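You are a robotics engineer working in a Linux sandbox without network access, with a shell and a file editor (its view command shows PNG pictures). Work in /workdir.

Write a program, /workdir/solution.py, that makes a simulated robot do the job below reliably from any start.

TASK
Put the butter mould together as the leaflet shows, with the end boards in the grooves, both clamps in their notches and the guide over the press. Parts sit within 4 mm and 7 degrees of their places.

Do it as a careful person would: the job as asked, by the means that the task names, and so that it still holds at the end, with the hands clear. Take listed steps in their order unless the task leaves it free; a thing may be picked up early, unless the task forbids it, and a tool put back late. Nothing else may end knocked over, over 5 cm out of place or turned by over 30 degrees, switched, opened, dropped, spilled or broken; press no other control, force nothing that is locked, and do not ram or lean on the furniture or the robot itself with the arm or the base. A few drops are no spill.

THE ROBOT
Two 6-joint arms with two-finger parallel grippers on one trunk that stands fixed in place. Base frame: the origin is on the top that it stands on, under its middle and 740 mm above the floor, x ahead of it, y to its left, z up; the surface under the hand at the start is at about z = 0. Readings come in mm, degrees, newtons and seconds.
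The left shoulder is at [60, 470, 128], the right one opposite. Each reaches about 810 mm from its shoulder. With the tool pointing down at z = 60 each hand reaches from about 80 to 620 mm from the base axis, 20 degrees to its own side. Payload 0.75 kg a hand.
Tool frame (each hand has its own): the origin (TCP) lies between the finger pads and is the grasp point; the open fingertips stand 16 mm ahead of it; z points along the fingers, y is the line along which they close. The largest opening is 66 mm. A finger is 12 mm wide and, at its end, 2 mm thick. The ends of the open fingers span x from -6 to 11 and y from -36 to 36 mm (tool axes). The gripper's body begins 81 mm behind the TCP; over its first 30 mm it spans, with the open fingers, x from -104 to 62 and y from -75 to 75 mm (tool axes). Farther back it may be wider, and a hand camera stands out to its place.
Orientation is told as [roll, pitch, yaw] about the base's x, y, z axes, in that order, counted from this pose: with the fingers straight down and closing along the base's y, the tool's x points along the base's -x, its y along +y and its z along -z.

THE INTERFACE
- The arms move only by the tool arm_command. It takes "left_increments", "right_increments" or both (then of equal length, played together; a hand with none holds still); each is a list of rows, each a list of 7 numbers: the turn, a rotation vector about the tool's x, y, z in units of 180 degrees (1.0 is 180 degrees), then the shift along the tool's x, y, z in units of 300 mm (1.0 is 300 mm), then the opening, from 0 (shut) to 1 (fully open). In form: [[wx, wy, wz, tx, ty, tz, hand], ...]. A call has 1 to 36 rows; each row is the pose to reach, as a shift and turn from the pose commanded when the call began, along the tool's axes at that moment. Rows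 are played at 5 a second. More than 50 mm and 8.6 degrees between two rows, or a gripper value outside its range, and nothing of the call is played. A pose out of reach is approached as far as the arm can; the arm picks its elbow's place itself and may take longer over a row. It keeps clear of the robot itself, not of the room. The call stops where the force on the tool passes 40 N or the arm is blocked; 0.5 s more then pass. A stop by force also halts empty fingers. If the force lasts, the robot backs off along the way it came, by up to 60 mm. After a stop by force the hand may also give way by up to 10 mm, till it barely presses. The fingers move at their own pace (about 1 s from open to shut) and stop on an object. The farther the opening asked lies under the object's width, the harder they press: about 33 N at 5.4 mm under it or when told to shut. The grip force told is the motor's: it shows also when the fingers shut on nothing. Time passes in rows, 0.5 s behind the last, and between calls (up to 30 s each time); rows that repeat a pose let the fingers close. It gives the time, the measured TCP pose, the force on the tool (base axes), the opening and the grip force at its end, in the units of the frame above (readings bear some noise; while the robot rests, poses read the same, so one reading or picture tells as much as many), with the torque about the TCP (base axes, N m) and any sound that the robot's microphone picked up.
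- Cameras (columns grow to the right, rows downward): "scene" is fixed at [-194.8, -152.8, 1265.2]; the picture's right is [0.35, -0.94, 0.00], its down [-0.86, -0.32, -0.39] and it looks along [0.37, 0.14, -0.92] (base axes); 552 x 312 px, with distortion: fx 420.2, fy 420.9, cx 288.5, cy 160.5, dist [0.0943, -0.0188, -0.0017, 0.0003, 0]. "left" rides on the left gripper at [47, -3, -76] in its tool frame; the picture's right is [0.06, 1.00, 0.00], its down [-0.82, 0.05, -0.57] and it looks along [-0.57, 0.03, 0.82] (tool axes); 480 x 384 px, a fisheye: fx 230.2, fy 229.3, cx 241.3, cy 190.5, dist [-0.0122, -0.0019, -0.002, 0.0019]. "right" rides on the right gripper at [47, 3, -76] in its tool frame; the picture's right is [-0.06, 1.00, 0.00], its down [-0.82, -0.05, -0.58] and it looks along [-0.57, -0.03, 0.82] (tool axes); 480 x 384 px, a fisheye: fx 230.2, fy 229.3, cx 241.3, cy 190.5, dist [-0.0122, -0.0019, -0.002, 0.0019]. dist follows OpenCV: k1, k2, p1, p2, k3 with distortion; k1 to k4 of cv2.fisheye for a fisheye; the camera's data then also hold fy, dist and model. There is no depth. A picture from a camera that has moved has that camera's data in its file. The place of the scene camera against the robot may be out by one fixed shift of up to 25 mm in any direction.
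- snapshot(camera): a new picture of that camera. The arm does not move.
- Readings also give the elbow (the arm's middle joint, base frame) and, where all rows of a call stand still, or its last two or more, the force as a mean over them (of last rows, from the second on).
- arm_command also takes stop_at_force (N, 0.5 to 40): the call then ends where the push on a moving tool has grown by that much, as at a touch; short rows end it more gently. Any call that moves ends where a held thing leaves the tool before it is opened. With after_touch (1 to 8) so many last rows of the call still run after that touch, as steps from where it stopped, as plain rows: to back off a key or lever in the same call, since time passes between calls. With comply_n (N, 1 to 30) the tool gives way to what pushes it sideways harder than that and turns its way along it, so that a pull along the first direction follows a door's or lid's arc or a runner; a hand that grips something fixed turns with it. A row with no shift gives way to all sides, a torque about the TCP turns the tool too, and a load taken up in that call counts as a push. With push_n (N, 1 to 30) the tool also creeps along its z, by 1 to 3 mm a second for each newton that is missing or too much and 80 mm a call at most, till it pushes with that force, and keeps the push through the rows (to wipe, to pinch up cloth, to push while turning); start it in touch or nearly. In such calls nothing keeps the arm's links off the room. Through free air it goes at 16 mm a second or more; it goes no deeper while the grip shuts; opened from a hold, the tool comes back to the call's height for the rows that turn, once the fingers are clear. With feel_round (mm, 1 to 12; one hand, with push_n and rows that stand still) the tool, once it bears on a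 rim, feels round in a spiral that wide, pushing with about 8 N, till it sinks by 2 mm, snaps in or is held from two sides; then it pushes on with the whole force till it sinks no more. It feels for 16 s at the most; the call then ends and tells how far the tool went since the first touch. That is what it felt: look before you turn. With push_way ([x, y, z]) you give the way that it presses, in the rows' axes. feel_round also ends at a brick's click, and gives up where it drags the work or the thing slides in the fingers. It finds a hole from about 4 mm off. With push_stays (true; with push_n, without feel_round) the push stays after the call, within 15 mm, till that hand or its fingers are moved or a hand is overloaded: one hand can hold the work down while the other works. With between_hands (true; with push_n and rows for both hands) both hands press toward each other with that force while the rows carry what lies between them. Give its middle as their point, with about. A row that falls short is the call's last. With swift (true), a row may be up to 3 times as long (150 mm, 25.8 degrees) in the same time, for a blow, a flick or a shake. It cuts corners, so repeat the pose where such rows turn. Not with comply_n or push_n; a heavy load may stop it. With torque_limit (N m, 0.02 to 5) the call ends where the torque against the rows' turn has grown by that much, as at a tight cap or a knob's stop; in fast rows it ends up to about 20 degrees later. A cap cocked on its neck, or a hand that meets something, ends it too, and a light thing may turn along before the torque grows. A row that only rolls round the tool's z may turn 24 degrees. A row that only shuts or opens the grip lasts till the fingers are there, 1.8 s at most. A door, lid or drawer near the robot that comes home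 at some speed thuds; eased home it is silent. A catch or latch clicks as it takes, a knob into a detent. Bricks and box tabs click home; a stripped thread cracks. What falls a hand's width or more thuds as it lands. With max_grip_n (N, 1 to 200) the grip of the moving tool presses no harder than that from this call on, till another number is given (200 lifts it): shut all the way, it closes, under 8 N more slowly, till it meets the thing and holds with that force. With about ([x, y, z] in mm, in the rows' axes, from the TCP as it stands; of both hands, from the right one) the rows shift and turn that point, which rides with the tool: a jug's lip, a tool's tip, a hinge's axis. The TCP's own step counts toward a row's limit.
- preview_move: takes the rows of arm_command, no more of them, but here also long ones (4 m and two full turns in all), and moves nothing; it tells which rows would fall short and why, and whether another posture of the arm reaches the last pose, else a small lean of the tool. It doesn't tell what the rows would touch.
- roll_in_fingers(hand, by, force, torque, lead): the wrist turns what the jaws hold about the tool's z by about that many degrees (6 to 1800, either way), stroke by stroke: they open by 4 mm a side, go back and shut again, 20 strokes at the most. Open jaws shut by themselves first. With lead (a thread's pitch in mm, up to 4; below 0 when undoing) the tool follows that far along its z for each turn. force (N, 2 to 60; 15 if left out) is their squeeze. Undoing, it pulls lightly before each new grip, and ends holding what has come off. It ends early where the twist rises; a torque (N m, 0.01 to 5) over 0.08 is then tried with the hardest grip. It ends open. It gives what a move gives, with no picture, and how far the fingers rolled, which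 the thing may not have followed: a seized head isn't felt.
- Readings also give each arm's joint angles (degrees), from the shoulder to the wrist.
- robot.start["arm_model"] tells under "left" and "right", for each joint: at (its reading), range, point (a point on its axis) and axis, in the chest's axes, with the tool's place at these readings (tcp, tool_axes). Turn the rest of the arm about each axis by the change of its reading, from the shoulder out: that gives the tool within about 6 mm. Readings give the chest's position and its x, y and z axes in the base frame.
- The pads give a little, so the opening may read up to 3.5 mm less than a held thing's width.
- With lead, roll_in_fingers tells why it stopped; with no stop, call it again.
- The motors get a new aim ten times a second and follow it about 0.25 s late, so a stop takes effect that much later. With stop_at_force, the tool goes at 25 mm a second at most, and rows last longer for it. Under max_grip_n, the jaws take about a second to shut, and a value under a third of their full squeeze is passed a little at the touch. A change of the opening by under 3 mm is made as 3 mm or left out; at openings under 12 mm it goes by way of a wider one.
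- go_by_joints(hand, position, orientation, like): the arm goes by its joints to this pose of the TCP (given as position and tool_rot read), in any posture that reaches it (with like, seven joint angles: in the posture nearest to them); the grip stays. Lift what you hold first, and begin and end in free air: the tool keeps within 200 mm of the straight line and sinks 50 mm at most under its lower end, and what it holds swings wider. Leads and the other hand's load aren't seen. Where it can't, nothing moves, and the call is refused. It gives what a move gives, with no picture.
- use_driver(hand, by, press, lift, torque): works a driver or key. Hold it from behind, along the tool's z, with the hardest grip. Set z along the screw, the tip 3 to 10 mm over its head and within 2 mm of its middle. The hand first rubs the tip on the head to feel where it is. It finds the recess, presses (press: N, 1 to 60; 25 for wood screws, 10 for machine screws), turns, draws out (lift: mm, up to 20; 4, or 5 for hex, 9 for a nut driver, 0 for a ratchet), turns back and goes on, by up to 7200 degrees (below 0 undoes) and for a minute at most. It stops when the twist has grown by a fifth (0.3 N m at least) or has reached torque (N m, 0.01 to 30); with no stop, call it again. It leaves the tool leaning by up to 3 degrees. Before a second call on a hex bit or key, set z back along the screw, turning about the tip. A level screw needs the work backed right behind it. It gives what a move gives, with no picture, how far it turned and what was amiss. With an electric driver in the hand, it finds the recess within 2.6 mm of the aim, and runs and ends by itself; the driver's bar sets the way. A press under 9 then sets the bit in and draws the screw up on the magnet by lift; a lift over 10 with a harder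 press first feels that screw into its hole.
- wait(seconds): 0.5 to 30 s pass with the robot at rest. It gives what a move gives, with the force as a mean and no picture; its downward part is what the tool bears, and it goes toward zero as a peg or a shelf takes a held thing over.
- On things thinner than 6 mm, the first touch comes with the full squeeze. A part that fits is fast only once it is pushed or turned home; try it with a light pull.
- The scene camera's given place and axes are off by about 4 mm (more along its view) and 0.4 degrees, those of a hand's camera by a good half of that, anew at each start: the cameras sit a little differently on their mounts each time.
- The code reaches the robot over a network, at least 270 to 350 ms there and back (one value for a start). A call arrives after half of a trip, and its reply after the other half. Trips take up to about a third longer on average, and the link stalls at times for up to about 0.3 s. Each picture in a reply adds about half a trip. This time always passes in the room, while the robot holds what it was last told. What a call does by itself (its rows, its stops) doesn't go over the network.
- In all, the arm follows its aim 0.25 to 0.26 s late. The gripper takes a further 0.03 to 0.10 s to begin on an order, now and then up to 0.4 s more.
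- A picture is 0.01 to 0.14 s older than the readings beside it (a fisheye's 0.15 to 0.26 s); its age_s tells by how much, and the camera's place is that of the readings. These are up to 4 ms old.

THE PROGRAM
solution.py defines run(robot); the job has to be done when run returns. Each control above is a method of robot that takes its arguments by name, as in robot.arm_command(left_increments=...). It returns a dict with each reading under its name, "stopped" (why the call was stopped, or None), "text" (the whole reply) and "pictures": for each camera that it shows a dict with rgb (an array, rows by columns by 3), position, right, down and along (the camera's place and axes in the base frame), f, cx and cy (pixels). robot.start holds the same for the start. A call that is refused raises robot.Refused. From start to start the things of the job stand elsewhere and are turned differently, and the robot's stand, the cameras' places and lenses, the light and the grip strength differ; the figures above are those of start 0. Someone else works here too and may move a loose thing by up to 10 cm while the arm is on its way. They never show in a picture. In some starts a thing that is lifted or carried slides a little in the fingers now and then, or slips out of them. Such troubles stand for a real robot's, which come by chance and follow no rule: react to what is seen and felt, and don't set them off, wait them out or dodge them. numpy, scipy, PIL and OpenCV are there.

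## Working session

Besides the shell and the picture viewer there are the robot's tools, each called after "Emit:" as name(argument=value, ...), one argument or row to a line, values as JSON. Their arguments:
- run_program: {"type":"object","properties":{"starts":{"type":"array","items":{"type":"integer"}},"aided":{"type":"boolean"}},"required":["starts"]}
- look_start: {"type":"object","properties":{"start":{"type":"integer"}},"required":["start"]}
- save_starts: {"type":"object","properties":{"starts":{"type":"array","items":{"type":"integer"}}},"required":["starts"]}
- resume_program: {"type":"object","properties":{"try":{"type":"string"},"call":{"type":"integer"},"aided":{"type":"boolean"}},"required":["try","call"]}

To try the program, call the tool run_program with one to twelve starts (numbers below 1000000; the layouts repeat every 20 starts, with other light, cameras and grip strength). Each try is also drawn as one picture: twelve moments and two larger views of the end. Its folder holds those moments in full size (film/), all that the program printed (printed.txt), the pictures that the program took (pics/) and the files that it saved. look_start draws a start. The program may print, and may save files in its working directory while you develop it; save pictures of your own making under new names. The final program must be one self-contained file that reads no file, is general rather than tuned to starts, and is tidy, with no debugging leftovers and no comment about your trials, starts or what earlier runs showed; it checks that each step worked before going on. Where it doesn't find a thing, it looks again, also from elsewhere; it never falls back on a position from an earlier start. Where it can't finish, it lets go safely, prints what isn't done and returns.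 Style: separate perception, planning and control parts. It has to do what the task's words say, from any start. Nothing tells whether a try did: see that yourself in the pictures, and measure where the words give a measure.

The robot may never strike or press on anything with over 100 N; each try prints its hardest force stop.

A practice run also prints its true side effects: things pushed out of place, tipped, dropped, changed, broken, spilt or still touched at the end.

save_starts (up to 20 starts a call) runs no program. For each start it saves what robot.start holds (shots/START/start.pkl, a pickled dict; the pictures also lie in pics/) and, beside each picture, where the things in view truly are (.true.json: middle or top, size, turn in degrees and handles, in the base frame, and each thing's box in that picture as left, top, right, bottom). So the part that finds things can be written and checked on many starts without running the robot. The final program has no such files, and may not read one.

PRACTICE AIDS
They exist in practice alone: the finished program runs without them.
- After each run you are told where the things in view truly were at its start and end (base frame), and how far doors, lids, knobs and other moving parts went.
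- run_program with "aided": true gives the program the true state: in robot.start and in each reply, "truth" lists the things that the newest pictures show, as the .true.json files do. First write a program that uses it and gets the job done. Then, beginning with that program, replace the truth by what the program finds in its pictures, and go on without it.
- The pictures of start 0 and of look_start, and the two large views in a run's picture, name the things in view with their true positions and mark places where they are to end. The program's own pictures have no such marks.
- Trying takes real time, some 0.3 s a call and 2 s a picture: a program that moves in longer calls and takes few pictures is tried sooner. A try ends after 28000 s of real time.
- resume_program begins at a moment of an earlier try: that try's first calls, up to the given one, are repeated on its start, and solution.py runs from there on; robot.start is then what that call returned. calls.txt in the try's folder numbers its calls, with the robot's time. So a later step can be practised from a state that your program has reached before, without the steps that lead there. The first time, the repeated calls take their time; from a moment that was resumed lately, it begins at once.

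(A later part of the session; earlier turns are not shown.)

```bash
cd /workdir && cat src/p7_plan.py src/wrap.py src/dev.py
```

```text
# ======================================================================================
# Planning: where the parts belong, how to take them, and where the base should stand
# ======================================================================================

@dataclass(frozen=True)
class Handling:
    """How a kind of part is pinched and put in."""

    width: float                                   # between the fingers
    tips: float                                    # height of the fingertips in the part's frame
    angles: tuple                                  # turns about z of the closing line, from the y axis
    entry: float                                   # height over its seat at which it meets the mould
    play: tuple                                    # how exactly it has to arrive, along and across


HANDLING = {"side": Handling(14.0, 52.0, (0, 180), BASE_TOP - SLOT_FLOOR, (0.8, 0.7)),
            "end": Handling(10.0, 45.0, (0, 180), SLOT_FLOOR + SIDE_TOP - BASE_TOP, (0.7, 0.6)),
            "clamp": Handling(14.0, 29.0, (0, 180), CLAMP_LEG + SIDE_TOP - NOTCH_FLOOR, (1.2, 0.8)),
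            "press": Handling(28.0, 76.0, tuple(range(0, 360, 15)), SLOT_FLOOR + SIDE_TOP - BASE_TOP, (0.7, 0.7)),
            "guide": Handling(48.0, 15.0, tuple(a + b for a in (0, 180) for b in range(-45, 46, 15)), 47.0, (1.0, 1.0))}

SEATS = {"side -y": shift(0, -SLOT_Y, SLOT_FLOOR), "side +y": shift(0, SLOT_Y, SLOT_FLOOR) @ turn("z", 180),
         "end -x": shift(-GROOVE_X, 0, BASE_TOP) @ turn("z", 90), "end +x": shift(GROOVE_X, 0, BASE_TOP) @ turn("z", 90),
         "clamp -x": shift(-NOTCH_X, 0, SLOT_FLOOR + NOTCH_FLOOR - CLAMP_LEG) @ turn("z", 90),
         "clamp +x": shift(NOTCH_X, 0, SLOT_FLOOR + NOTCH_FLOOR - CLAMP_LEG) @ turn("z", 90),
         "press": shift(0, 0, BASE_TOP), "guide": shift(0, 0, SLOT_FLOOR + SIDE_TOP - GUIDE_LEG) @ turn("z", 90)}
HOVER, LIFT = 18.0, 32.0


def half_turns(kind):
    """The turns that leave a part looking the same."""
    return [np.eye(4)] if kind == "side" else [np.eye(4), turn("z", 180)]


def seat_error(belief, name, seat):
    """(mm, degrees) between a part and a seat of the base."""
    body = belief[name]
    middle, place = pose(body.shape.middle), belief["base"].frame @ SEATS[seat]
    return min((distance(body.frame @ middle, place @ half @ middle) for half in half_turns(body.kind)),
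               key=lambda error: error[1])


def seated_parts(belief):
    """Which part is in which seat."""
    return {seat: name for seat in SEATS for name in belief.bodies if kind_of(name) == kind_of(seat)
            and np.all(np.array(seat_error(belief, name, seat)) < (3.2, 4.5))}


def seat_frame(belief, seat, seated):
    """Where a part belongs, going by where the parts that take it truly stand."""
    base, frame = belief["base"].frame, SEATS[seat]
    if kind_of(seat) == "side":
        return base @ shift(y=0.2 * np.sign(frame[1, 3])) @ frame

    def top(other, x=0.0):
        body = belief[seated[other]]
        return apply(inverse(base) @ body.frame, (x, 0, body.shape.high[2]))

    near, far = top("side -y", frame[0, 3]), top("side +y", -frame[0, 3])
    middle, yaw = (near + far) / 2, math.degrees(math.atan2(near[0] - far[0], far[1] - near[1]))
    if seat == "press":
        middle[0], yaw = (top("end -x")[0] + top("end +x")[0]) / 2, yaw / 2
    if seat == "guide":
        middle, yaw = (middle * (0, 1, 0) + top("press") * (2, 1, 0)) / 2, 0.0
    return base @ shift(middle[0], middle[1], frame[2, 3]) @ turn("z", yaw) @ pose(rotation=frame[:3, :3])


def pinch(tips, angle, tilt):
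    """The tool's pose with its fingertips at a point, turned about z and tilted about the closing line."""
    return pose(tips) @ turn("z", angle) @ turn("y", tilt) @ DOWN @ shift(z=-FINGERTIP)


def clearance(belief, points, *ignored):
    """The least distance of points from the things, the table, the robot's pole and the leaflet."""
    gaps = [body.shape.gap(apply(inverse(body.frame), points)) for body in belief.others(*ignored)]
    ahead = apply(inverse(belief["mat"].frame), points)[:, 0]
    return min(gaps + [points[:, 2].min(), np.hypot(points[:, 0], points[:, 1]).min() - 50,
                       (175 + 0.6 * points[:, 2] - ahead).min()])


def hand_clearance(belief, tool, opening, *ignored):
    """The room round the fingers; the palm has to keep farther off."""
    fingers = clearance(belief, apply(tool, np.vstack(finger_points(opening))), *ignored)
    return min(fingers, clearance(belief, apply(tool, PALM.skin)) - 8.0)


def strain(arm, tools):
    """What it costs an arm to take these poses; infinite if it can't."""
    joints = [arm.mount.joints(tool) for tool in tools]
    least = min(map(slack, joints))
    return np.inf if least < 4.0 else 40.0 / (least - 2.0) + 0.01 * max(abs(q[5]) for q in joints)


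@dataclass(frozen=True)
class Grasp:
    arm: Arm
    hold: np.ndarray                               # the tool's pose in the part's frame
    width: float
    opening: float


def fitting_opening(belief, name, hold, width):
    """The widest opening with which the fingers can come down round a part; None if there is none."""
    tool, openings = belief[name].frame @ hold, [min(width + room, FULL_OPENING) for room in (40, 24, 16, 11)]
    gaps = [min(hand_clearance(belief, shift(z=up) @ tool, opening, name) for up in (0, 14, 28)) for opening in openings]
    best = int(np.argmax(np.minimum(gaps, 5.0)))
    return openings[best] if gaps[best] > 0.4 else None


def plan_grasp(belief, arms, name, goals):
    """The easiest way to take a part and put it at one of the goals, each (label, frame, entry).

    Returns the grasp, the goal's label and the half turn to put the part in with; None if there is no way.
    """
    body, handling, options = belief[name], HANDLING[kind_of(name)], []
    for arm, angle, tilt in itertools.product(arms, handling.angles, range(-42, 43, 6)):
        hold = pinch((0, 0, handling.tips + 4 * abs(math.sin(math.radians(tilt)))), angle, tilt)
        taking = strain(arm, [shift(z=up) @ body.frame @ hold for up in (0, LIFT + 15)])
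        if taking < np.inf:
            for (label, frame, entry), half in itertools.product(goals, half_turns(body.kind)):
                putting = strain(arm, [frame @ shift(z=up) @ half @ hold for up in (0, entry + HOVER)])
                skew = abs(wrap(angle, 180)) / 45
                options.append((taking / 2 + putting + (tilt / 12) ** 2 + skew, arm, hold, label, half))
    for cost, arm, hold, label, half in sorted(options, key=lambda option: option[0])[:60]:
        opening = fitting_opening(belief, name, hold, handling.width) if cost < np.inf else None
        if opening:
            return Grasp(arm, hold, handling.width, opening), label, half
    return None


def workable(belief, arms, base, seats, tilts):
    """Whether the base would stand firm there, with every seat in reach of the arm on its parts' side."""
    loads = apply(inverse(belief["mat"].frame) @ base, [(x, y, 0) for x in (-68, 68) for y in (-44, 44)])
    if (np.abs(loads[:, :2]) > MAT_HALF).any():
        return False
    for seat in seats:
        handling = HANDLING[kind_of(seat)]
        hover = base @ SEATS[seat] @ shift(z=handling.entry + HOVER)
        arm = arms["left" if kind_of(seat) in ("side", "press") else "right"]
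        angles = (0,) if len(handling.angles) == 2 else (0, -45, 45)
        if not any(arm.mount.joints(hover @ pinch((0, 0, handling.tips), angle, tilt))[2] > 31
                   for angle in angles for tilt in tilts):
            return False
    return True


def plan_base_move(belief, arms):
    """The nearest workable place that the base can be slid to by its rim: (grasp, frame), or None."""
    start = belief["base"].frame
    level = shift(start[0, 3], start[1, 3], MAT_TOP) @ turn("z", heading(start))
    moves = itertools.product(range(-144, 145, 12), range(-144, 145, 12), range(-90, 91, 10))
    moves = sorted(moves, key=lambda move: math.hypot(move[0], move[1], 1.2 * move[2]))
    skin = SHAPES["base"].skin[(np.abs(SHAPES["base"].skin[:, :2]) > (104, 64)).any(1)]
    skin = skin[skin[:, 2] > 8]
    racks = Shape(mat_pieces()[2:], 50.0)

    def room(frame):
        points = apply(frame, skin)
        points[:, 2] = np.clip(points[:, 2], MAT_TOP + 6, None)
        return min(clearance(belief, points, "base", "mat"), racks.gap(apply(inverse(belief["mat"].frame), points)))

    for tilts, margin in (((0, -10, 10), 14.0), ((0, -20, 20), 6.0), ((0, -20, 20, -32, 32), 3.0)):
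        for x, y, yaw in moves:
            goal = shift(x, y) @ level @ turn("z", yaw)
            firm = shift(x=-6) @ goal
            if not workable(belief, arms, firm, (), tilts) or not workable(belief, arms, goal, SEATS, tilts) or room(goal) < margin:
                continue
            if min(map(room, between(level, goal, 8))) < min(4.0, room(level) - 0.5):
                continue
            grasp = rim_grasp(belief, arms, [start] + between(level, goal, 3))
            if grasp:
                return grasp, goal
    return None


def rim_grasp(belief, arms, frames):
    """The easiest pinch of the base's rim, one finger in a slot, that can follow it through the frames."""
    options = []
    for arm, y, x, angle, tilt in itertools.product(arms.values(), (-59, 59), (0, -30, 30), (0, 180), (0, -12, 12)):
        hold = pinch((x, y, SLOT_FLOOR + 2.0 + abs(tilt) / 12), angle, tilt)
        tools = [frame @ hold for frame in frames]
        rolls = [arm.mount.joints(tool)[5] for tool in tools]
        if np.ptp(rolls) < 150:
            cost = strain(arm, tools + [shift(z=50) @ tools[0], shift(z=50) @ tools[-1]])
            options.append((cost + (tilt / 8) ** 2 + abs(x) / 20 + tools[0][0, 3] / 60, arm, hold, tools))
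    for cost, arm, hold, tools in sorted(options, key=lambda option: option[0]):
        if cost < np.inf and all(hand_clearance(belief, tool, 30.0, "base", "mat") > 6.0 for tool in tools):
            return Grasp(arm, hold, 18.0, 30.0)
    return None




# ---- development wrapper
import pickle, time, traceback
_run = run
class _Log:
    def __init__(s, robot): s.r = robot; s.start = robot.start; s.log = [("start", {}, robot.start)]; s.Refused = robot.Refused; s.t = 0
    def __getattr__(s, k):
        def f(**kw):
            r = getattr(s.r, k)(**kw); s.log.append((k, kw, r)); s.t = r.get("time", s.t)
            if r.get("stopped") or "out of reach" in r.get("text", ""): print("   TEXT", r["text"][:300].replace("\n", " | "))
            return r
        return f
def _trace(L):
    np.set_printoptions(precision=1, suppress=True, linewidth=200)
    look, follow, opening = Job.look, Arm.follow, Arm.set_opening
    def tlook(self, arm):
        before = arm.tool; v = look(self, arm); B = self.belief
        L.views.append((len(L.log) - 1, B.save(), arm.width))
        h = ""
        if arm.side in B.held:
            n = B.held[arm.side][0]; g = inverse(self.hold_of(arm)); h = f"hold {g[:3,3]} {Rotation.from_matrix((g@inverse(DOWN))[:3,:3]).as_euler('xyz',degrees=True)}"
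        print(f"  #{len(L.log)-1} v{len(L.views)-1} t{L.t:.0f} look {arm.side} d{twist_between(before,arm.tool)[:3]}", " ".join((k if x else k.upper()).replace(" ","") for k, x in v.items()), h, flush=True)
        return v
    def tfollow(self, path, touching=False):
        follow(self, path, touching); t = twist_between(self.mount.tool(path[-1]), self.tool); r = L.log[-1][2]
        print(f"    #{len(L.log)-1} {self.side[0]} n{len(path)}{'T' if touching else ''} at{self.tool[:3,3]} miss{t[:3]}{np.degrees(t[3:])} F{np.array(r[self.side+'_wrist_force'])} w{self.width}", flush=True)
    def topen(self, o):
        opening(self, o); print(f"    #{len(L.log)-1} opening {o:.0f} -> {self.width} f{L.log[-1][2][self.side+'_gripper_force']} at{self.tool[:3,3]}")
    Job.look, Arm.follow, Arm.set_opening = tlook, tfollow, topen
    for name in ("fit_part", "find_again", "slide_base", "put_in", "take", "stand_up", "set_aside", "recover"):
        if hasattr(Job, name):
            def make(name, f):
                def g(self, *a, **k):
                    print("==", name, [x for x in a if isinstance(x, str)], flush=True); return f(self, *a, **k)
                return g
            setattr(Job, name, make(name, getattr(Job, name)))
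def run(robot):
    L = _Log(robot); L.views = []; _trace(L)
    try:
        _run(L)
    except Exception:
        traceback.print_exc(file=__import__("sys").stdout)
    finally:
        if not getattr(robot, "replay", False): pickle.dump((L.log, L.views), open("log.pkl", "wb"))
import sys,time,pickle,json,glob; sys.path.insert(0,'/workdir/src')
from viewer import grid,lab,pics
for _f in sorted(glob.glob('/workdir/src/p[0-9]_*.py')): exec(compile(open(_f).read(),_f,'exec'))
np.set_printoptions(linewidth=220,suppress=True,precision=2)
KIND={'butter mould base':'base','long mould side':'side','mould end board':'end','mould clamp':'clamp','butter press':'press','press guide':'guide','butter mould board':'mat'}
def truth_frames(things):
    out={}; n={}
    for t in sorted(things,key=lambda t:abs(t['centre'][1])):
        k=KIND.get(t['name'])
        if not k: continue
        n[k]=n.get(k,0)+1; name=k+(' %d'%n[k] if k in('side','end','clamp') else '')
        yaw=t['yaw']+(90 if k in('end','clamp','guide','mat') else 0)
        F=shift(*t['centre'])@turn('z',yaw)
        if t['tilt']>45: F=F@turn('x',t['tilt'])
        out[name]=F@shift(z=-(11.5 if k=='mat' else SHAPES[k].high[2]/2))
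    return out
def shot(n):
    s=pickle.load(open(f'/workdir/shots/{n}/start.pkl','rb')); return s,truth_frames(json.load(open(f'/workdir/shots/{n}/pics/000_scene.true.json'))['things'])
def overlay(cam,bodies,S=2,rgb=None):
    im=cv2.resize(np.ascontiguousarray(np.clip(cam.rgb if rgb is None else rgb,0,255)[...,::-1].astype(np.uint8)),None,fx=S,fy=S,interpolation=cv2.INTER_CUBIC)
    m=cv2.resize(cam.usable,None,fx=S,fy=S,interpolation=cv2.INTER_NEAREST); im[m==0]=im[m==0]*.75+[30,0,30]
    for b in bodies:
        o=Outline(cam,b,bodies)
        if o.count:
            o.search(cam,3)
            for p,m in zip(o.pixels,o.match()): cv2.circle(im,(int((p[0]+.5)*S),int((p[1]+.5)*S)),1,(255,0,0) if m>.5 else (0,0,255),-1)
    return im
```

```bash
cd /workdir && cat src/p8_job.py
```

```text
# ======================================================================================
# Planning: the job, step by step
# ======================================================================================

class Job:
    def __init__(self, robot):
        start = robot.start
        mounts = {side: HandMount(side, inverse(read_pose(start, side)) @ Camera(side, start["pictures"][side]).told)
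                  for side in SIDES}
        self.belief = Belief({"scene": FixedMount(), **mounts})
        self.eyes = Eyes(robot, self.belief)
        self.arms = {side: Arm(robot, side, mounts[side]) for side in SIDES}
        self.camera = None                         # the newest picture of a hand

    # ---- getting about

    def hold_of(self, arm):
        """The pose of what an arm holds, in its tool's frame."""
        return arm.mount.lens() @ self.belief.held[arm.side][1]

    def go(self, arm, goal):
        """Take an arm to a tool pose, passing over everything, with the other arm out of the way."""
        for other in self.arms.values():
            if other is not arm:
                self.park(other)
        self.cross(arm, goal)

    def cross(self, arm, goal):
        name, below = self.belief.held.get(arm.side, [None])[0], FINGERTIP + 4
        if name:
            points = apply(self.hold_of(arm), self.belief[name].shape.corners)
            below = max(-(points @ tool[2, :3]).min() for tool in (arm.tool, goal))
        tops = [apply(body.frame, body.shape.corners)[:, 2].max() for body in self.belief.others(name)]
        near = np.linalg.norm((goal - arm.tool)[:2, 3]) < 20 and distance(arm.tool, goal)[1] < 12
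        arm.travel(goal, 0.0 if near else max(tops + [115.0]) + below + 22, 30.0 if name else 42.0)

    def park(self, arm):
        goal = pose(shoulder(arm.side) + (260, 20 * SIDES[arm.side], 110)) @ DOWN
        if distance(arm.tool, goal)[0] > 60:
            self.cross(arm, goal)

    # ---- looking

    def look(self, arm):
        """Take a picture with a hand; tells for each thing in view whether it is where it is believed."""
        self.camera = self.eyes.picture(arm.side, arm.width)
        arm.joints = arm.mount.joints_of(self.camera.told)
        return self.eyes.track(self.camera)

    def viewpoint(self, spot, range_, swing=0.0, arms=None):
        """An arm and a tool pose from which the hand's camera looks at a spot."""
        options = []
        for arm, tilt, yaw in itertools.product(arms or self.arms.values(), range(0, -41, -10), (0, -30, 30)):
            away = spot - shoulder(arm.side)
            tool = pinch((0, 0, 0), math.degrees(math.atan2(away[1], away[0])) + swing + yaw, tilt)
            tool = pose(spot - apply(tool, (47 - 0.2 * range_, 0, range_ - 76))) @ tool
            if tool[2, 3] > 140:
                options.append((strain(arm, [tool]) + (tilt / 20) ** 2 + abs(yaw) / 30 + np.linalg.norm(away) / 100, arm, tool))
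        cost, arm, tool = min(options, key=lambda option: option[0], default=(np.inf, None, None))
        return (arm, tool) if cost < np.inf else None

    def inspect(self, spot, range_=250.0, swing=0.0, arms=None):
        view = self.viewpoint(np.array(spot, float), range_, swing, arms)
        if view is None:
            return {}
        view[0].opening = FULL_OPENING
        self.go(*view)
        return self.look(view[0])

    def survey(self):
        """Find the mat and what else shows in the scene camera, with the arms out of its way."""
        for arm in self.arms.values():
            self.park(arm)
        for _ in range(3):
            camera = self.eyes.picture("scene")
            if "mat" in self.belief.bodies or self.eyes.find_mat(camera):
                for name in NAMES:
                    if name not in self.belief.bodies:
                        self.eyes.find(camera, name)
                return
        raise Trouble("the mat can't be found")

    def find_again(self, name):
        """Search for a thing: in the newest picture, from the scene camera, then from all round."""
        belief, eyes = self.belief, self.eyes
        last = belief[name].middle if name in belief.bodies else None
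        if last is not None and self.camera is not None and eyes.find(self.camera, name, last, 150.0):
            return
        for arm in self.arms.values():
            self.park(arm)
        if eyes.find(eyes.picture("scene"), name):
            return
        spots = [apply(belief["mat"].frame, (x, y, 0)) for y in (0, -270, 270) for x in (-90, 90)]
        for spot in ([] if last is None else [last]) + spots:
            if self.inspect(spot, 290.0) and eyes.find(self.camera, name):
                return
        raise Trouble(f"the {name} can't be found")

    def disturb(self, name):
        """Allow that a touch has shifted a thing; for a part in the mould, the whole mould."""
        belief = self.belief
        mould = ["base"] + list(seated_parts(belief).values())
        if name not in mould:
            belief.loosen([name], spread(1.5, 1.5))
            return
        belief.loosen(mould, spread((1.2, 1.2, 0.3), (0.25, 0.25, 0.7)))
        for part in mould[1:]:
            belief.loosen([part], spread((0.4, 0.4, 0.1), 0.15))

    # ---- taking and letting go

    def approach(self, name, plan):
        """Bring a hand over a thing and see it there. plan() gives the grasp first, with whatever else."""
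        for _ in range(5):
            if name not in self.belief.bodies:
                self.find_again(name)
            planned = plan()
            if planned is None:
                raise Trouble(f"there is no way to take the {name}")
            grasp, believed = planned[0], self.belief[name].frame
            grasp.arm.opening = FULL_OPENING
            self.go(grasp.arm, self.above(name, grasp, 34.0))
            if not self.look(grasp.arm).get(name):
                self.find_again(name)
            elif np.all(np.array(distance(believed, self.belief[name].frame)) < 12.0):
                return planned
        raise Trouble(f"the {name} can't be seen well enough")

    def above(self, name, grasp, gap=None):
        """The tool's pose for a grasp, or with the fingertips a gap over the thing."""
        body = self.belief[name]
        tool = body.frame @ grasp.hold
        rise = 0.0 if gap is None else apply(body.frame, body.shape.corners)[:, 2].max() + gap - apply(tool, (0, 0, FINGERTIP))[2]
        return grasp.arm.raised(tool, rise) if rise > 0 else tool

    def take(self, name, grasp):
        """From over a thing: come down round it and shut the fingers on it."""
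        arm, belief = grasp.arm, self.belief
        arm.opening = grasp.opening
        arm.move(self.above(name, grasp, 12.0))
        if not self.look(arm).get(name):
            raise Trouble(f"the {name} is no longer under the hand")
        if np.linalg.norm((self.above(name, grasp) - arm.tool)[:2, 3]) > 2.0:
            arm.move(self.above(name, grasp, 8.0))
        goal = self.above(name, grasp)
        for _ in range(4):
            arm.move(goal, 6.0)
            miss = inverse(goal) @ arm.tool
            if np.all(np.abs(miss[:3, 3]) < (2.5, 1.0, 1.2)) and distance(goal, arm.tool)[1] < 0.7:
                break
        if np.abs(miss[:3, 3]).max() > 5.0:
            raise Trouble(f"the fingers don't get down round the {name}")
        grip = inverse(arm.tool) @ belief[name].frame
        arm.set_opening(0.0)
        if not -5.0 < arm.width - grasp.width < 2.5:
            raise Trouble(f"the fingers have shut to {arm.width:.0f} mm, not on the {name}")
        belief.held[arm.side] = (name, inverse(arm.mount.lens()) @ shift(y=-(grip @ grasp.hold)[1, 3]) @ grip)

    def let_go(self, arm, room=11.0):
        """Open the fingers a little and draw them up off whatever is between them."""
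        belief = self.belief
        arm.relax()
        if arm.side in belief.held:
            name, frame = belief.held[arm.side][0], arm.tool @ self.hold_of(arm)
            del belief.held[arm.side]
            belief.put(name, frame, spread(1.5, 1.5))
            self.eyes.firm.discard(name)
        arm.set_opening(min(max(arm.width + room, arm.opening), FULL_OPENING))
        arm.move(arm.raised(arm.tool, 42.0), 7.0)
        arm.opening = FULL_OPENING

    # ---- the base

    def settle_base(self):
        """See that the base stands firmly on the mat and in reach; if not, slide it there."""
        belief = self.belief
        for _ in range(4):
            if "base" not in belief.bodies:
                self.find_again("base")
            if not self.inspect(belief["base"].middle + (30, 0, 0), 270.0).get("base"):
                self.find_again("base")
            elif workable(belief, self.arms, belief["base"].frame, SEATS, (0, -18, 18)):
                return
            else:
                self.slide_base()
        raise Trouble("the base can't be brought to a good place")

    def slide_base(self):
        grasp, goal = self.approach("base", lambda: plan_base_move(self.belief, self.arms))
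        arm = grasp.arm
        self.take("base", grasp)
        goal = goal @ inverse(self.hold_of(arm))
        arm.follow(arm.line(arm.tool, shift(z=2.0) @ goal, 5.0) + [arm.mount.joints(goal)])
        arm.move(goal, 2.0)
        self.let_go(arm, 9.0)
        self.belief.loosen(["base"], spread(3.0, 3.0))

    # ---- the parts

    def fit_part(self, name):
        """Take a part and put it into a free seat of its kind."""
        belief, kind = self.belief, kind_of(name)
        seated = seated_parts(belief)
        seats = [seat for seat in SEATS if kind_of(seat) == kind and seat not in seated]

        def plan():
            goals = [(seat, seat_frame(belief, seat, seated), HANDLING[kind].entry) for seat in seats]
            return plan_grasp(belief, self.arms.values(), name, goals)

        grasp, seat, half = self.approach(name, plan)
        arm = grasp.arm
        self.take(name, grasp)
        arm.move(arm.raised(arm.tool, LIFT), 6.0)
        self.check_hold(arm, name)
        self.put_in(arm, name, lambda: seat_frame(belief, seat, seated) @ half)
        self.let_go(arm)
        self.disturb("base")
        arm.move(arm.raised(arm.tool, 15.0))
        self.look(arm)
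        print(f"{name}: %.1f mm and %.1f degrees from its seat" % seat_error(belief, name, seat))

    def check_hold(self, arm, name):
        verdict = self.look(arm)
        if arm.width < HANDLING[kind_of(name)].width - 6.0:
            raise Trouble(f"the {name} has slipped out")
        return verdict

    def put_in(self, arm, name, place):
        """Line a held part up over its place (a function that gives its frame) and lower it home."""
        handling, shape = HANDLING[kind_of(name)], self.belief[name].shape
        corners = np.array([(x, y, 0) for x in shape.corners[:, 0][[shape.corners[:, 0].argmin(), shape.corners[:, 0].argmax()]]
                            for y in (shape.low[1], shape.high[1])])

        def tool(height):
            return place() @ shift(z=height) @ inverse(self.hold_of(arm))

        def offsets():
            return apply(inverse(place()) @ arm.tool @ self.hold_of(arm), corners) - corners

        self.go(arm, arm.raised(tool(handling.entry + HOVER), 8.0))
        self.check_hold(arm, name)
        for _ in range(5):
            arm.move(tool(handling.entry + 12.0), 4.0)
            self.check_hold(arm, name)
            for height in (9.0, 8.0, 7.0, 6.0, 6.0, 6.0, 6.0):
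                arm.move(tool(handling.entry + height), 3.0)
                if np.all(np.abs(offsets()[:, :2]).max(0) < handling.play):
                    break
            arm.move(tool(max(handling.entry - 12.0, -3.0)), 3.0, touching=True)
            if offsets()[:, 2].mean() < handling.entry - 5.0:
                for push in (3.0, 8.0, 14.0):
                    if offsets()[:, 2].mean() > 1.2 or push < 4.0:
                        arm.move(tool(-push), 4.0, touching=True)
                if offsets()[:, 2].mean() < 2.5:
                    return
            arm.move(tool(handling.entry + HOVER), 5.0)
            self.disturb("base")
        raise Trouble(f"the {name} doesn't go in")

    def run(self):
        self.survey()
        self.settle_base()
        for name in NAMES[2:]:
            self.fit_part(name)
        for arm in self.arms.values():
            self.park(arm)


def run(robot):
    try:
        Job(robot).run()
    except Trouble as trouble:
        print("Not done:", trouble)
```

```bash
cd /workdir && ls runs runs/008_start15 runs/008_start15/pics | head -80; cat runs/008_start15/printed.txt | cut -c1-260
```

```text
runs:
002_start10
003_start10
004_start10
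005_start10
006_start10
007_start10
008_start15

runs/008_start15:
calls.txt
film
film.png
pics
printed.txt
solution.py

runs/008_start15/pics:
000_left.json
000_left.png
000_right.json
000_right.png
000_scene.json
000_scene.png
004_scene.json
004_scene.png
007_left.json
007_left.png
010_left.json
010_left.png
012_left.json
012_left.png
024_left.json
024_left.png
027_left.json
027_left.png
029_left.json
029_left.png
036_left.json
036_left.png
039_left.json
039_left.png
041_left.json
041_left.png
049_left.json
049_left.png
060_left.json
060_left.png
063_left.json
063_left.png
065_left.json
065_left.png
075_left.json
075_left.png
079_left.json
079_left.png
081_left.json
081_left.png
099_left.json
099_left.png
    #1 l n22 at[319.9 451.7 238.3] miss[-0.1  1.7  0.3][-1.  -0.1 -0.1] F[ 6.9 -0.1  4.1] w65.9
    #2 r n17 at[ 319.  -450.1  239.3] miss[-1.  -0.1  1.3][ 0.6 -0.2  0.1] F[6.6 0.7 2.8] w65.9
    #4 l n19 at[230.8  40.7 208.2] miss[-6.  -2.  -4.2][ 1.  -0.8 -0.2] F[-2.   7.1 -2. ] w65.9
  #5 v0 t20 look left d[-1.7 -9.2 -2.1] mat side1 end1 end2 base clamp1 guide press 
== slide_base []
    #6 l n14 at[218.2  63.8  91.9] miss[ 2.  -1.7  1.8][-0.4 -0.1  0.1] F[ 0.4 -1.3  4.2] w65.9
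  #7 v1 t25 look left d[-0.8 -1.8 -1.1] mat side1 side2 end1 base guide 
== take ['base']
    #8 l n3 at[215.1  65.7  70.5] miss[-0.5 -0.2  0.8][-0.3  0.1  0.4] F[ 1.1 -0.4  3.3] w30.0
  #9 v2 t27 look left d[ 0.1  0.1 -0.5] mat side1 side2 end1 base 
    #10 l n5 at[216.1  65.1  41.9] miss[ 0.6 -0.5  0.7][ 0.  -0.1  0.1] F[ 1.2 -0.6  3.1] w30.0
    #11 opening 0 -> 18.1 f32.7 at[216.5  65.   41.5]
    #12 l n11 at[259.   65.8  41.4] miss[-6.   2.4 -3.2][ 0.5  0.3 -1.4] F[-6.2  9.1  2.6] w18.1
    #13 l n4 at[261.2  63.8  41.5] miss[-3.8  0.4 -3.2][ 0.9  0.5 -1.2] F[-7.8 10.3 -1.2] w18.1
    #15 opening 27 -> 27.1 f0.1 at[265.6  65.2  42.2]
    #16 l n6 at[270.5  64.1  86.6] miss[ 4.8 -1.2  2.4][-0.5 -0.4  1.5] F[-0.2 -0.6 -5.7] w27.1
    #17 l n14 at[278.6  41.7 209.4] miss[ 1.1  0.5 -0.5][-0.2 -0.1  0.4] F[ 0.3 -0.3 -4.5] w65.9
  #18 v3 t45 look left d[-0.8 -0.8  2.2] mat side1 end1 clamp1 press guide clamp2 base 
== fit_part ['side 1']
    #19 l n12 at[288.  156.8 137.2] miss[ 0.8 -0.7  1.9][-0.4 -0.1  0.1] F[ 0.9 -0.2  4. ] w65.9
  #20 v4 t50 look left d[-1.   1.  -0.9] mat side1 side2 base press 
== take ['side 1']
    #21 l n3 at[288.2 157.9 114.1] miss[ 0.3 -0.1  0.9][0.2 0.1 0.1] F[ 0.  -0.7  3.6] w54.0
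  #22 v5 t52 look left d[-0.1  0.2 -0.7] mat side1 side2 BASE press 
    #23 l n6 at[289.4 157.2  77.5] miss[ 1.4 -1.  -1.5][-0.  -0.  -0.2] F[ 0.2 -0.1  2.7] w54.0
    #24 l n1 at[288.  158.4  79.8] miss[-0.1  0.2  0.8][-0.2 -0.   0.1] F[ 6.1 -6.9 -1.4] w54.0
    #25 opening 0 -> 13.2 f32.6 at[287.3 159.5  79.8]
    #26 l n6 at[284.2 161.3 110.8] miss[-3.1  1.8 -1. ][0.2 0.2 0.2] F[ 0.3 -1.  -6.7] w13.2
  #27 v6 t62 look left d[0.1 0.1 0.3] mat side2 BASE side1 hold [ 0.2  0.7 69.1] [  -0.2   -0.4 -179.9]
== put_in ['side 1']
    #28 l n20 at[259.8  51.4 125.9] miss[-0.9 -2.8  1.1][ 0.2 -0.  -0.6] F[ 1.  -1.1  2.4] w13.2
  #29 v7 t67 look left d[ 1.1 -0.5 -0. ] mat side2 end1 base clamp1 clamp2 side1 hold [-0.8 -0.2 69.4] [ -0.1   0.4 179.6]
    #30 l n4 at[264.4  58.  111.8] miss[ 2.5  2.8 -1.3][ 0.1 -0.2  0.4] F[ 1.2 -2.4  2.5] w13.2
  #31 v8 t70 look left d[0.2 0.1 0.2] mat side2 end1 base clamp1 clamp2 side1 hold [-0.2 -0.2 69.3] [ -0.1  -0.1 179.6]
    #32 l n2 at[260.8  55.8 109.4] miss[-0.2  0.7 -0.8][0.2 0.2 0.2] F[1.3 0.6 0.9] w13.2
    #33 l n1 at[261.2  55.2 109.2] miss[ 0.2  0.2 -0. ][ 0.   0.1 -0.1] F[0.2 1.6 2.7] w13.2
    #34 l n7T at[260.1  51.9  98.8] miss[-1.2 -1.4  9.4][-0.6 -0.4 -0.4] F[-1.6  2.5 16.1] w13.2
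    #35 l n5 at[263.   57.5 119.6] miss[2.2 1.6 0.4][ 0.2 -0.1  0.3] F[ 0.9 -2.7 -4.6] w13.2
    #36 l n2 at[261.1  54.  113.1] miss[ 0.1 -1.3 -0.2][-0.1 -0.1  0.1] F[ 1.2 -0.9  2.1] w13.2
  #37 v9 t80 look left d[ 0.3  0.2 -0.8] mat side2 end1 base clamp1 clamp2 side1 hold [-1.4 -0.3 68.6] [ -0.    1.8 179.3]
    #38 l n3 at[261.2  55.9 109.9] miss[-0.3  0.2  0. ][-0.1  0.  -0. ] F[-2.7  4.1 -0.9] w13.2
    #39 l n8T at[262.   53.9  93.4] miss[0.1 0.  4.4][-0.7  0.1  0.1] F[ 0.6  1.  11.1] w13.2
    #40 l n2T at[262.   53.7  93.4] miss[ 0.1 -0.2  4.4][-0.7 -0.   0.1] F[-1.7  4.7  7.5] w13.2
    #41 l n3T at[262.1  52.9  93.2] miss[ 0.  -0.5  9.2][-0.8 -0.3  0.5] F[-2.2  5.  14.7] w13.2
    #43 opening 24 -> 24.4 f0.0 at[262.1  52.8  93.4]
    #44 l n7 at[262.6  53.8 135.2] miss[ 0.5  1.  -0.2][ 0.1 -0.2  0.2] F[ 1.3 -2.4 -5.9] w24.4
    #45 l n2 at[261.2  54.1 149.6] miss[-1.4  0.4 -0.6][-0.2  0.2 -0.5] F[ 0.7 -1.1 -5.4] w65.7
  #46 v10 t94 look left d[0.4 0.9 0.3] mat side2 end1 end2 base clamp1 clamp2 guide side1 
side 1: 4.4 mm and 2.1 degrees from its seat
== fit_part ['side 2']
    #47 l n12 at[290.1 233.2 134.9] miss[ 1.4 -1.1 -0.4][-0.5 -0.  -0.4] F[ 1.2 -0.4  3.9] w65.7
  #48 v11 t99 look left d[-0.1 -0.2  0.9] mat side1 side2 base press 
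== take ['side 2']
    #49 l n3 at[287.8 232.1 114.7] miss[-1.1 -1.8  1.5][-0.3 -0.1  0. ] F[ 1.1 -0.2  3.8] w53.8
  #50 v12 t101 look left d[ 0.5 -0.5 -0.2] mat side2 BASE press 
    #51 l n1 at[288.8 233.  108.5] miss[-0.2 -0.8 -0.6][-0.2 -0.  -0.1] F[ 1.4 -1.4  4. ] w53.8
    #52 l n5 at[290.5 235.1  79.5] miss[1.4 1.3 0.4][0.2 0.  0.3] F[ 0.6 -0.7  4.6] w53.8
    #53 l n1 at[288.  232.2  78.3] miss[-1.  -1.6 -0.8][0.1 0.2 0. ] F[ 1.8 -0.5  3.3] w53.8
    #54 l n1 at[288.2 232.8  77.9] miss[-0.8 -1.1 -1.2][ 0.1  0.2 -0.1] F[ 2.8 -2.6  2. ] w53.8
    #55 l n1 at[288.5 233.8  77.6] miss[-0.5 -0.  -1.5][ 0.1  0.2 -0.1] F[ 3.  -3.5  0.7] w53.8
    #56 opening 0 -> 13.2 f32.9 at[288.4 234.   77.5]
    #57 l n6 at[287.1 235.9 111.1] miss[-1.3  1.9  1.6][-0.  -0.1  0.2] F[ 0.  -1.6 -7.2] w13.2
  #58 v13 t114 look left d[0.1 0.1 0.2] mat side1 base press guide side2 hold [-0.5 -0.3 65.7] [ 0.2  0.4 -0.1]
== put_in ['side 2']
    #60 l n41 at[266.7 -32.4 128.2] miss[ 0.2 -2.1 -2.8][ 0.3 -0.3 -0.3] F[  7.9 -16.3   1.3] w13.2
  #61 v14 t125 look left d[ 0.8 -0.1  0.4] mat SIDE1 end1 end2 base clamp1 clamp2 guide side2 hold [-1.5 -0.4 65.3] [ 0.1 -0.5  0.1]
    #62 l n4 at[265.8 -29.2 113.6] miss[ 0.1  2.1 -1.9][0.3 0.1 0.4] F[  5.9 -13.3  -1. ] w13.2
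  #63 v15 t127 look left d[ 0.1 -0.2  0.1] mat SIDE1 end1 end2 base clamp1 guide side2 hold [-2.9 -0.4 64.3] [ 0.1 -2.6  0.2]
    #64 l n4 at[265.3 -31.9 112. ] miss[0.8 0.2 1.1][ 0.  -0.1  0.3] F[ 0.8 -0.9 -4.3] w13.2
    #65 l n1 at[265.4 -32.5 112.3] miss[ 0.9 -0.3  2.4][-0.3 -0.2 -0.1] F[  5.7 -12.6  -0.8] w13.2
    #66 l n2 at[265.1 -32.4 112.4] miss[ 0.6 -0.2  3.5][-0.2 -0.2 -0.3] F[  5.9 -13.5   0.4] w13.2
    #67 l n2 at[264.3 -32.8 109.8] miss[-0.2 -0.5  1.9][-0.3 -0.2 -0.2] F[  5.9 -11.7   0.9] w13.2
    #68 l n1 at[262.9 -32.4 109.8] miss[-1.6 -0.1  1.9][-0.1 -0.1 -0.1] F[ 1.9 -5.3 -1.8] w13.2
    #69 l n1 at[264.2 -31.7 110. ] miss[-0.3  0.6  2.1][-0.1 -0.1  0.1] F[-2.1  6.5 -4.2] w13.2
    #70 l n7T at[265.7 -34.9  94.7] miss[ 1.1 -1.6  4.8][-0.1 -0.   0.1] F[-2.3  3.4 11.8] w13.4
    #71 l n2T at[265.7 -34.9  94.6] miss[ 1.1 -1.6  4.7][-0.1 -0.   0.2] F[-1.4  1.3 11.6] w13.4
    #72 l n3T at[265.7 -35.3  94.4] miss[ 1.1 -1.7  9.5][-0.4 -0.1  0.2] F[ 0.9 -1.3 18.8] w13.4
    #73 l n4T at[265.7 -36.1  94. ] miss[ 1.  -2.2 15.1][-1.2 -0.4  0.1] F[-0.2 -0.2 24.1] w13.9
    #75 opening 25 -> 24.6 f0.0 at[265.6 -35.9  93.9]
    #76 l n7 at[266.6 -35.7 132.5] miss[ 0.9  0.1 -3.3][0.4 0.2 0.1] F[ 3.8 -4.  -1.4] w24.6
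    #77 l n2 at[266.5 -36.2 147.8] miss[-0.1 -0.5  0.3][-0.2 -0.1 -0.1] F[-1.5  4.6 -4.5] w65.9
  #78 v16 t151 look left d[0.6 0.5 0.2] mat SIDE1 end1 end2 base clamp1 guide side2 
side 2: 3.8 mm and 0.6 degrees from its seat
== fit_part ['end 1']
Traceback (most recent call last):
  File "solution.py", line 1634, in run
    _run(L)
    ~~~~^^^
  File "solution.py", line 1591, in run
    Job(robot).run()
    ~~~~~~~~~~~~~~^^
  File "solution.py", line 1584, in run
    self.fit_part(name)
    ~~~~~~~~~~~~~^^^^^^
  File "solution.py", line 1628, in g
    print("==", name, [x for x in a if isinstance(x, str)], flush=True); return f(self, *a, **k)
                                                                                ~^^^^^^^^^^^^^^^
  File "solution.py", line 1530, in fit_part
    grasp, seat, half = self.approach(name, plan)
                        ~~~~~~~~~~~~~^^^^^^^^^^^^
  File "solution.py", line 1437, in approach
    planned = plan()
  File "solution.py", line 1527, in plan
    goals = [(seat, seat_frame(belief, seat, seated), HANDLING[kind].entry) for seat in seats]
                    ~~~~~~~~~~^^^^^^^^^^^^^^^^^^^^^^
  File "solution.py", line 1188, in seat_frame
    near, far = top("side -y", frame[0, 3]), top("side +y", -frame[0, 3])
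                ~~~^^^^^^^^^^^^^^^^^^^^^^^^
  File "solution.py", line 1185, in top
    body = belief[seated[other]]
                  ~~~~~~^^^^^^^
KeyError: 'side -y'
```

```bash
cd /workdir && find . -name "log.pkl" -exec ls -la {} \; ; ls -la runs/008_start15 runs/008_start15/pics | tail -30; head -20 runs/008_start15/calls.txt; cat src/viewer.py
```

```text
-rw-r--r-- 1 agent agent 8381499 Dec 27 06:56 ./runs/002_start10/log.pkl
-rw-r--r-- 1 agent agent 22181407 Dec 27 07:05 ./runs/003_start10/log.pkl
-rw-r--r-- 1 agent agent 2499696 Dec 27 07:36 ./runs/007_start10/log.pkl
-rw-r--r-- 1 agent agent 9392 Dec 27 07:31 ./runs/006_start10/log.pkl
-rw-r--r-- 1 agent agent 32964038 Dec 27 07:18 ./runs/004_start10/log.pkl
-rw-r--r-- 1 agent agent    272 Jan  1  1970 012_left.json
-rw-r--r-- 1 agent agent 284381 Jan  1  1970 012_left.png
-rw-r--r-- 1 agent agent    274 Jan  1  1970 024_left.json
-rw-r--r-- 1 agent agent 301137 Jan  1  1970 024_left.png
-rw-r--r-- 1 agent agent    273 Jan  1  1970 027_left.json
-rw-r--r-- 1 agent agent 289754 Jan  1  1970 027_left.png
-rw-r--r-- 1 agent agent    272 Jan  1  1970 029_left.json
-rw-r--r-- 1 agent agent 285553 Jan  1  1970 029_left.png
-rw-r--r-- 1 agent agent    273 Jan  1  1970 036_left.json
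-rw-r--r-- 1 agent agent 282231 Jan  1  1970 036_left.png
-rw-r--r-- 1 agent agent    271 Jan  1  1970 039_left.json
-rw-r--r-- 1 agent agent 286241 Jan  1  1970 039_left.png
-rw-r--r-- 1 agent agent    273 Jan  1  1970 041_left.json
-rw-r--r-- 1 agent agent 284432 Jan  1  1970 041_left.png
-rw-r--r-- 1 agent agent    272 Jan  1  1970 049_left.json
-rw-r--r-- 1 agent agent 282683 Jan  1  1970 049_left.png
-rw-r--r-- 1 agent agent    273 Jan  1  1970 060_left.json
-rw-r--r-- 1 agent agent 291297 Jan  1  1970 060_left.png
-rw-r--r-- 1 agent agent    273 Jan  1  1970 063_left.json
-rw-r--r-- 1 agent agent 289439 Jan  1  1970 063_left.png
-rw-r--r-- 1 agent agent    271 Jan  1  1970 065_left.json
-rw-r--r-- 1 agent agent 284972 Jan  1  1970 065_left.png
-rw-r--r-- 1 agent agent    271 Jan  1  1970 075_left.json
-rw-r--r-- 1 agent agent 282167 Jan  1  1970 075_left.png
-rw-r--r-- 1 agent agent    273 Jan  1  1970 079_left.json
-rw-r--r-- 1 agent agent 288082 Jan  1  1970 079_left.png
-rw-r--r-- 1 agent agent    273 Jan  1  1970 081_left.json
-rw-r--r-- 1 agent agent 284962 Jan  1  1970 081_left.png
-rw-r--r-- 1 agent agent    273 Jan  1  1970 099_left.json
-rw-r--r-- 1 agent agent 295747 Jan  1  1970 099_left.png
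1 5.3 s arm_command
2 9.8 s arm_command
3 10.2 s snapshot
4 19.8 s arm_command
5 20.1 s snapshot
6 24.8 s arm_command
7 25.1 s snapshot
8 27.4 s arm_command
9 27.7 s snapshot
10 30.0 s arm_command
11 31.9 s arm_command
12 35.1 s arm_command
13 36.9 s arm_command
14 38.0 s arm_command
15 39.4 s arm_command
16 41.6 s arm_command
17 45.4 s arm_command
18 45.8 s snapshot
19 49.9 s arm_command
20 50.2 s snapshot
import cv2, numpy as np, pickle
def fish_proj(P,c):
    r=np.hypot(P[...,0],P[...,1])+1e-12; th=np.arctan2(r,P[...,2]); k=c['dist']
    d=th*(1+k[0]*th**2+k[1]*th**4+k[2]*th**6+k[3]*th**8)
    return np.stack([c['cx']+c['f']*d*P[...,0]/r,c['cy']+c['fy']*d*P[...,1]/r],-1)
def virt(c,px,f=600,W=700,H=520,flip=True,img=None):
    """pinhole view aimed at pixel px"""
    x=(px[0]-c['cx'])/c['f']; y=(px[1]-c['cy'])/c['fy']; th=np.hypot(x,y)+1e-9
    z=np.array([np.sin(th)*x/th,np.sin(th)*y/th,np.cos(th)])
    xa=np.array([1.,0,0]); xa-=z*(xa@z); xa/=np.linalg.norm(xa); ya=np.cross(z,xa)
    if flip: xa=-xa; ya=-ya
    u,v=np.meshgrid(np.arange(W)-W/2,np.arange(H)-H/2)
    P=u[...,None]*xa+v[...,None]*ya+f*z
    m=fish_proj(P,c).astype(np.float32)
    return cv2.remap(c['rgb'][...,::-1].copy() if img is None else img,m[...,0],m[...,1],cv2.INTER_CUBIC)
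def pics(path):
    L=pickle.load(open(path,'rb')); out=[]; last=None
    for r in L:
        if r is None: continue
        if 'left_position' in r: last=r
        for k,p in r['pictures'].items():
            p=dict(p); p['name']=k; p['read']=last; out.append(p)
    return out
def grid(ims,n):
    while len(ims)%n: ims=ims+[np.zeros_like(ims[0])]
    return np.vstack([np.hstack(ims[i:i+n]) for i in range(0,len(ims),n)])
def lab(im,t):
    im=im.copy(); cv2.putText(im,str(t),(5,22),0,0.7,(0,0,255),2); return im
```

```bash
cd /workdir && sed -i 's/if not getattr(robot, "replay", False): pickle/if type(robot).__name__ != "Replay": pickle/' src/wrap.py && python3 -c "
import cv2,numpy as np
fs=['041','049','060','079','081','099']
ims=[cv2.resize(cv2.imread(f'runs/008_start15/pics/{f}_left.png')[::-1,::-1],None,fx=1.3,fy=1.3) for f in fs]
cv2.imwrite('view/a.png',np.vstack([np.hstack(ims[:3]),np.hstack(ims[3:])]))"
```

```text
(no output)
```

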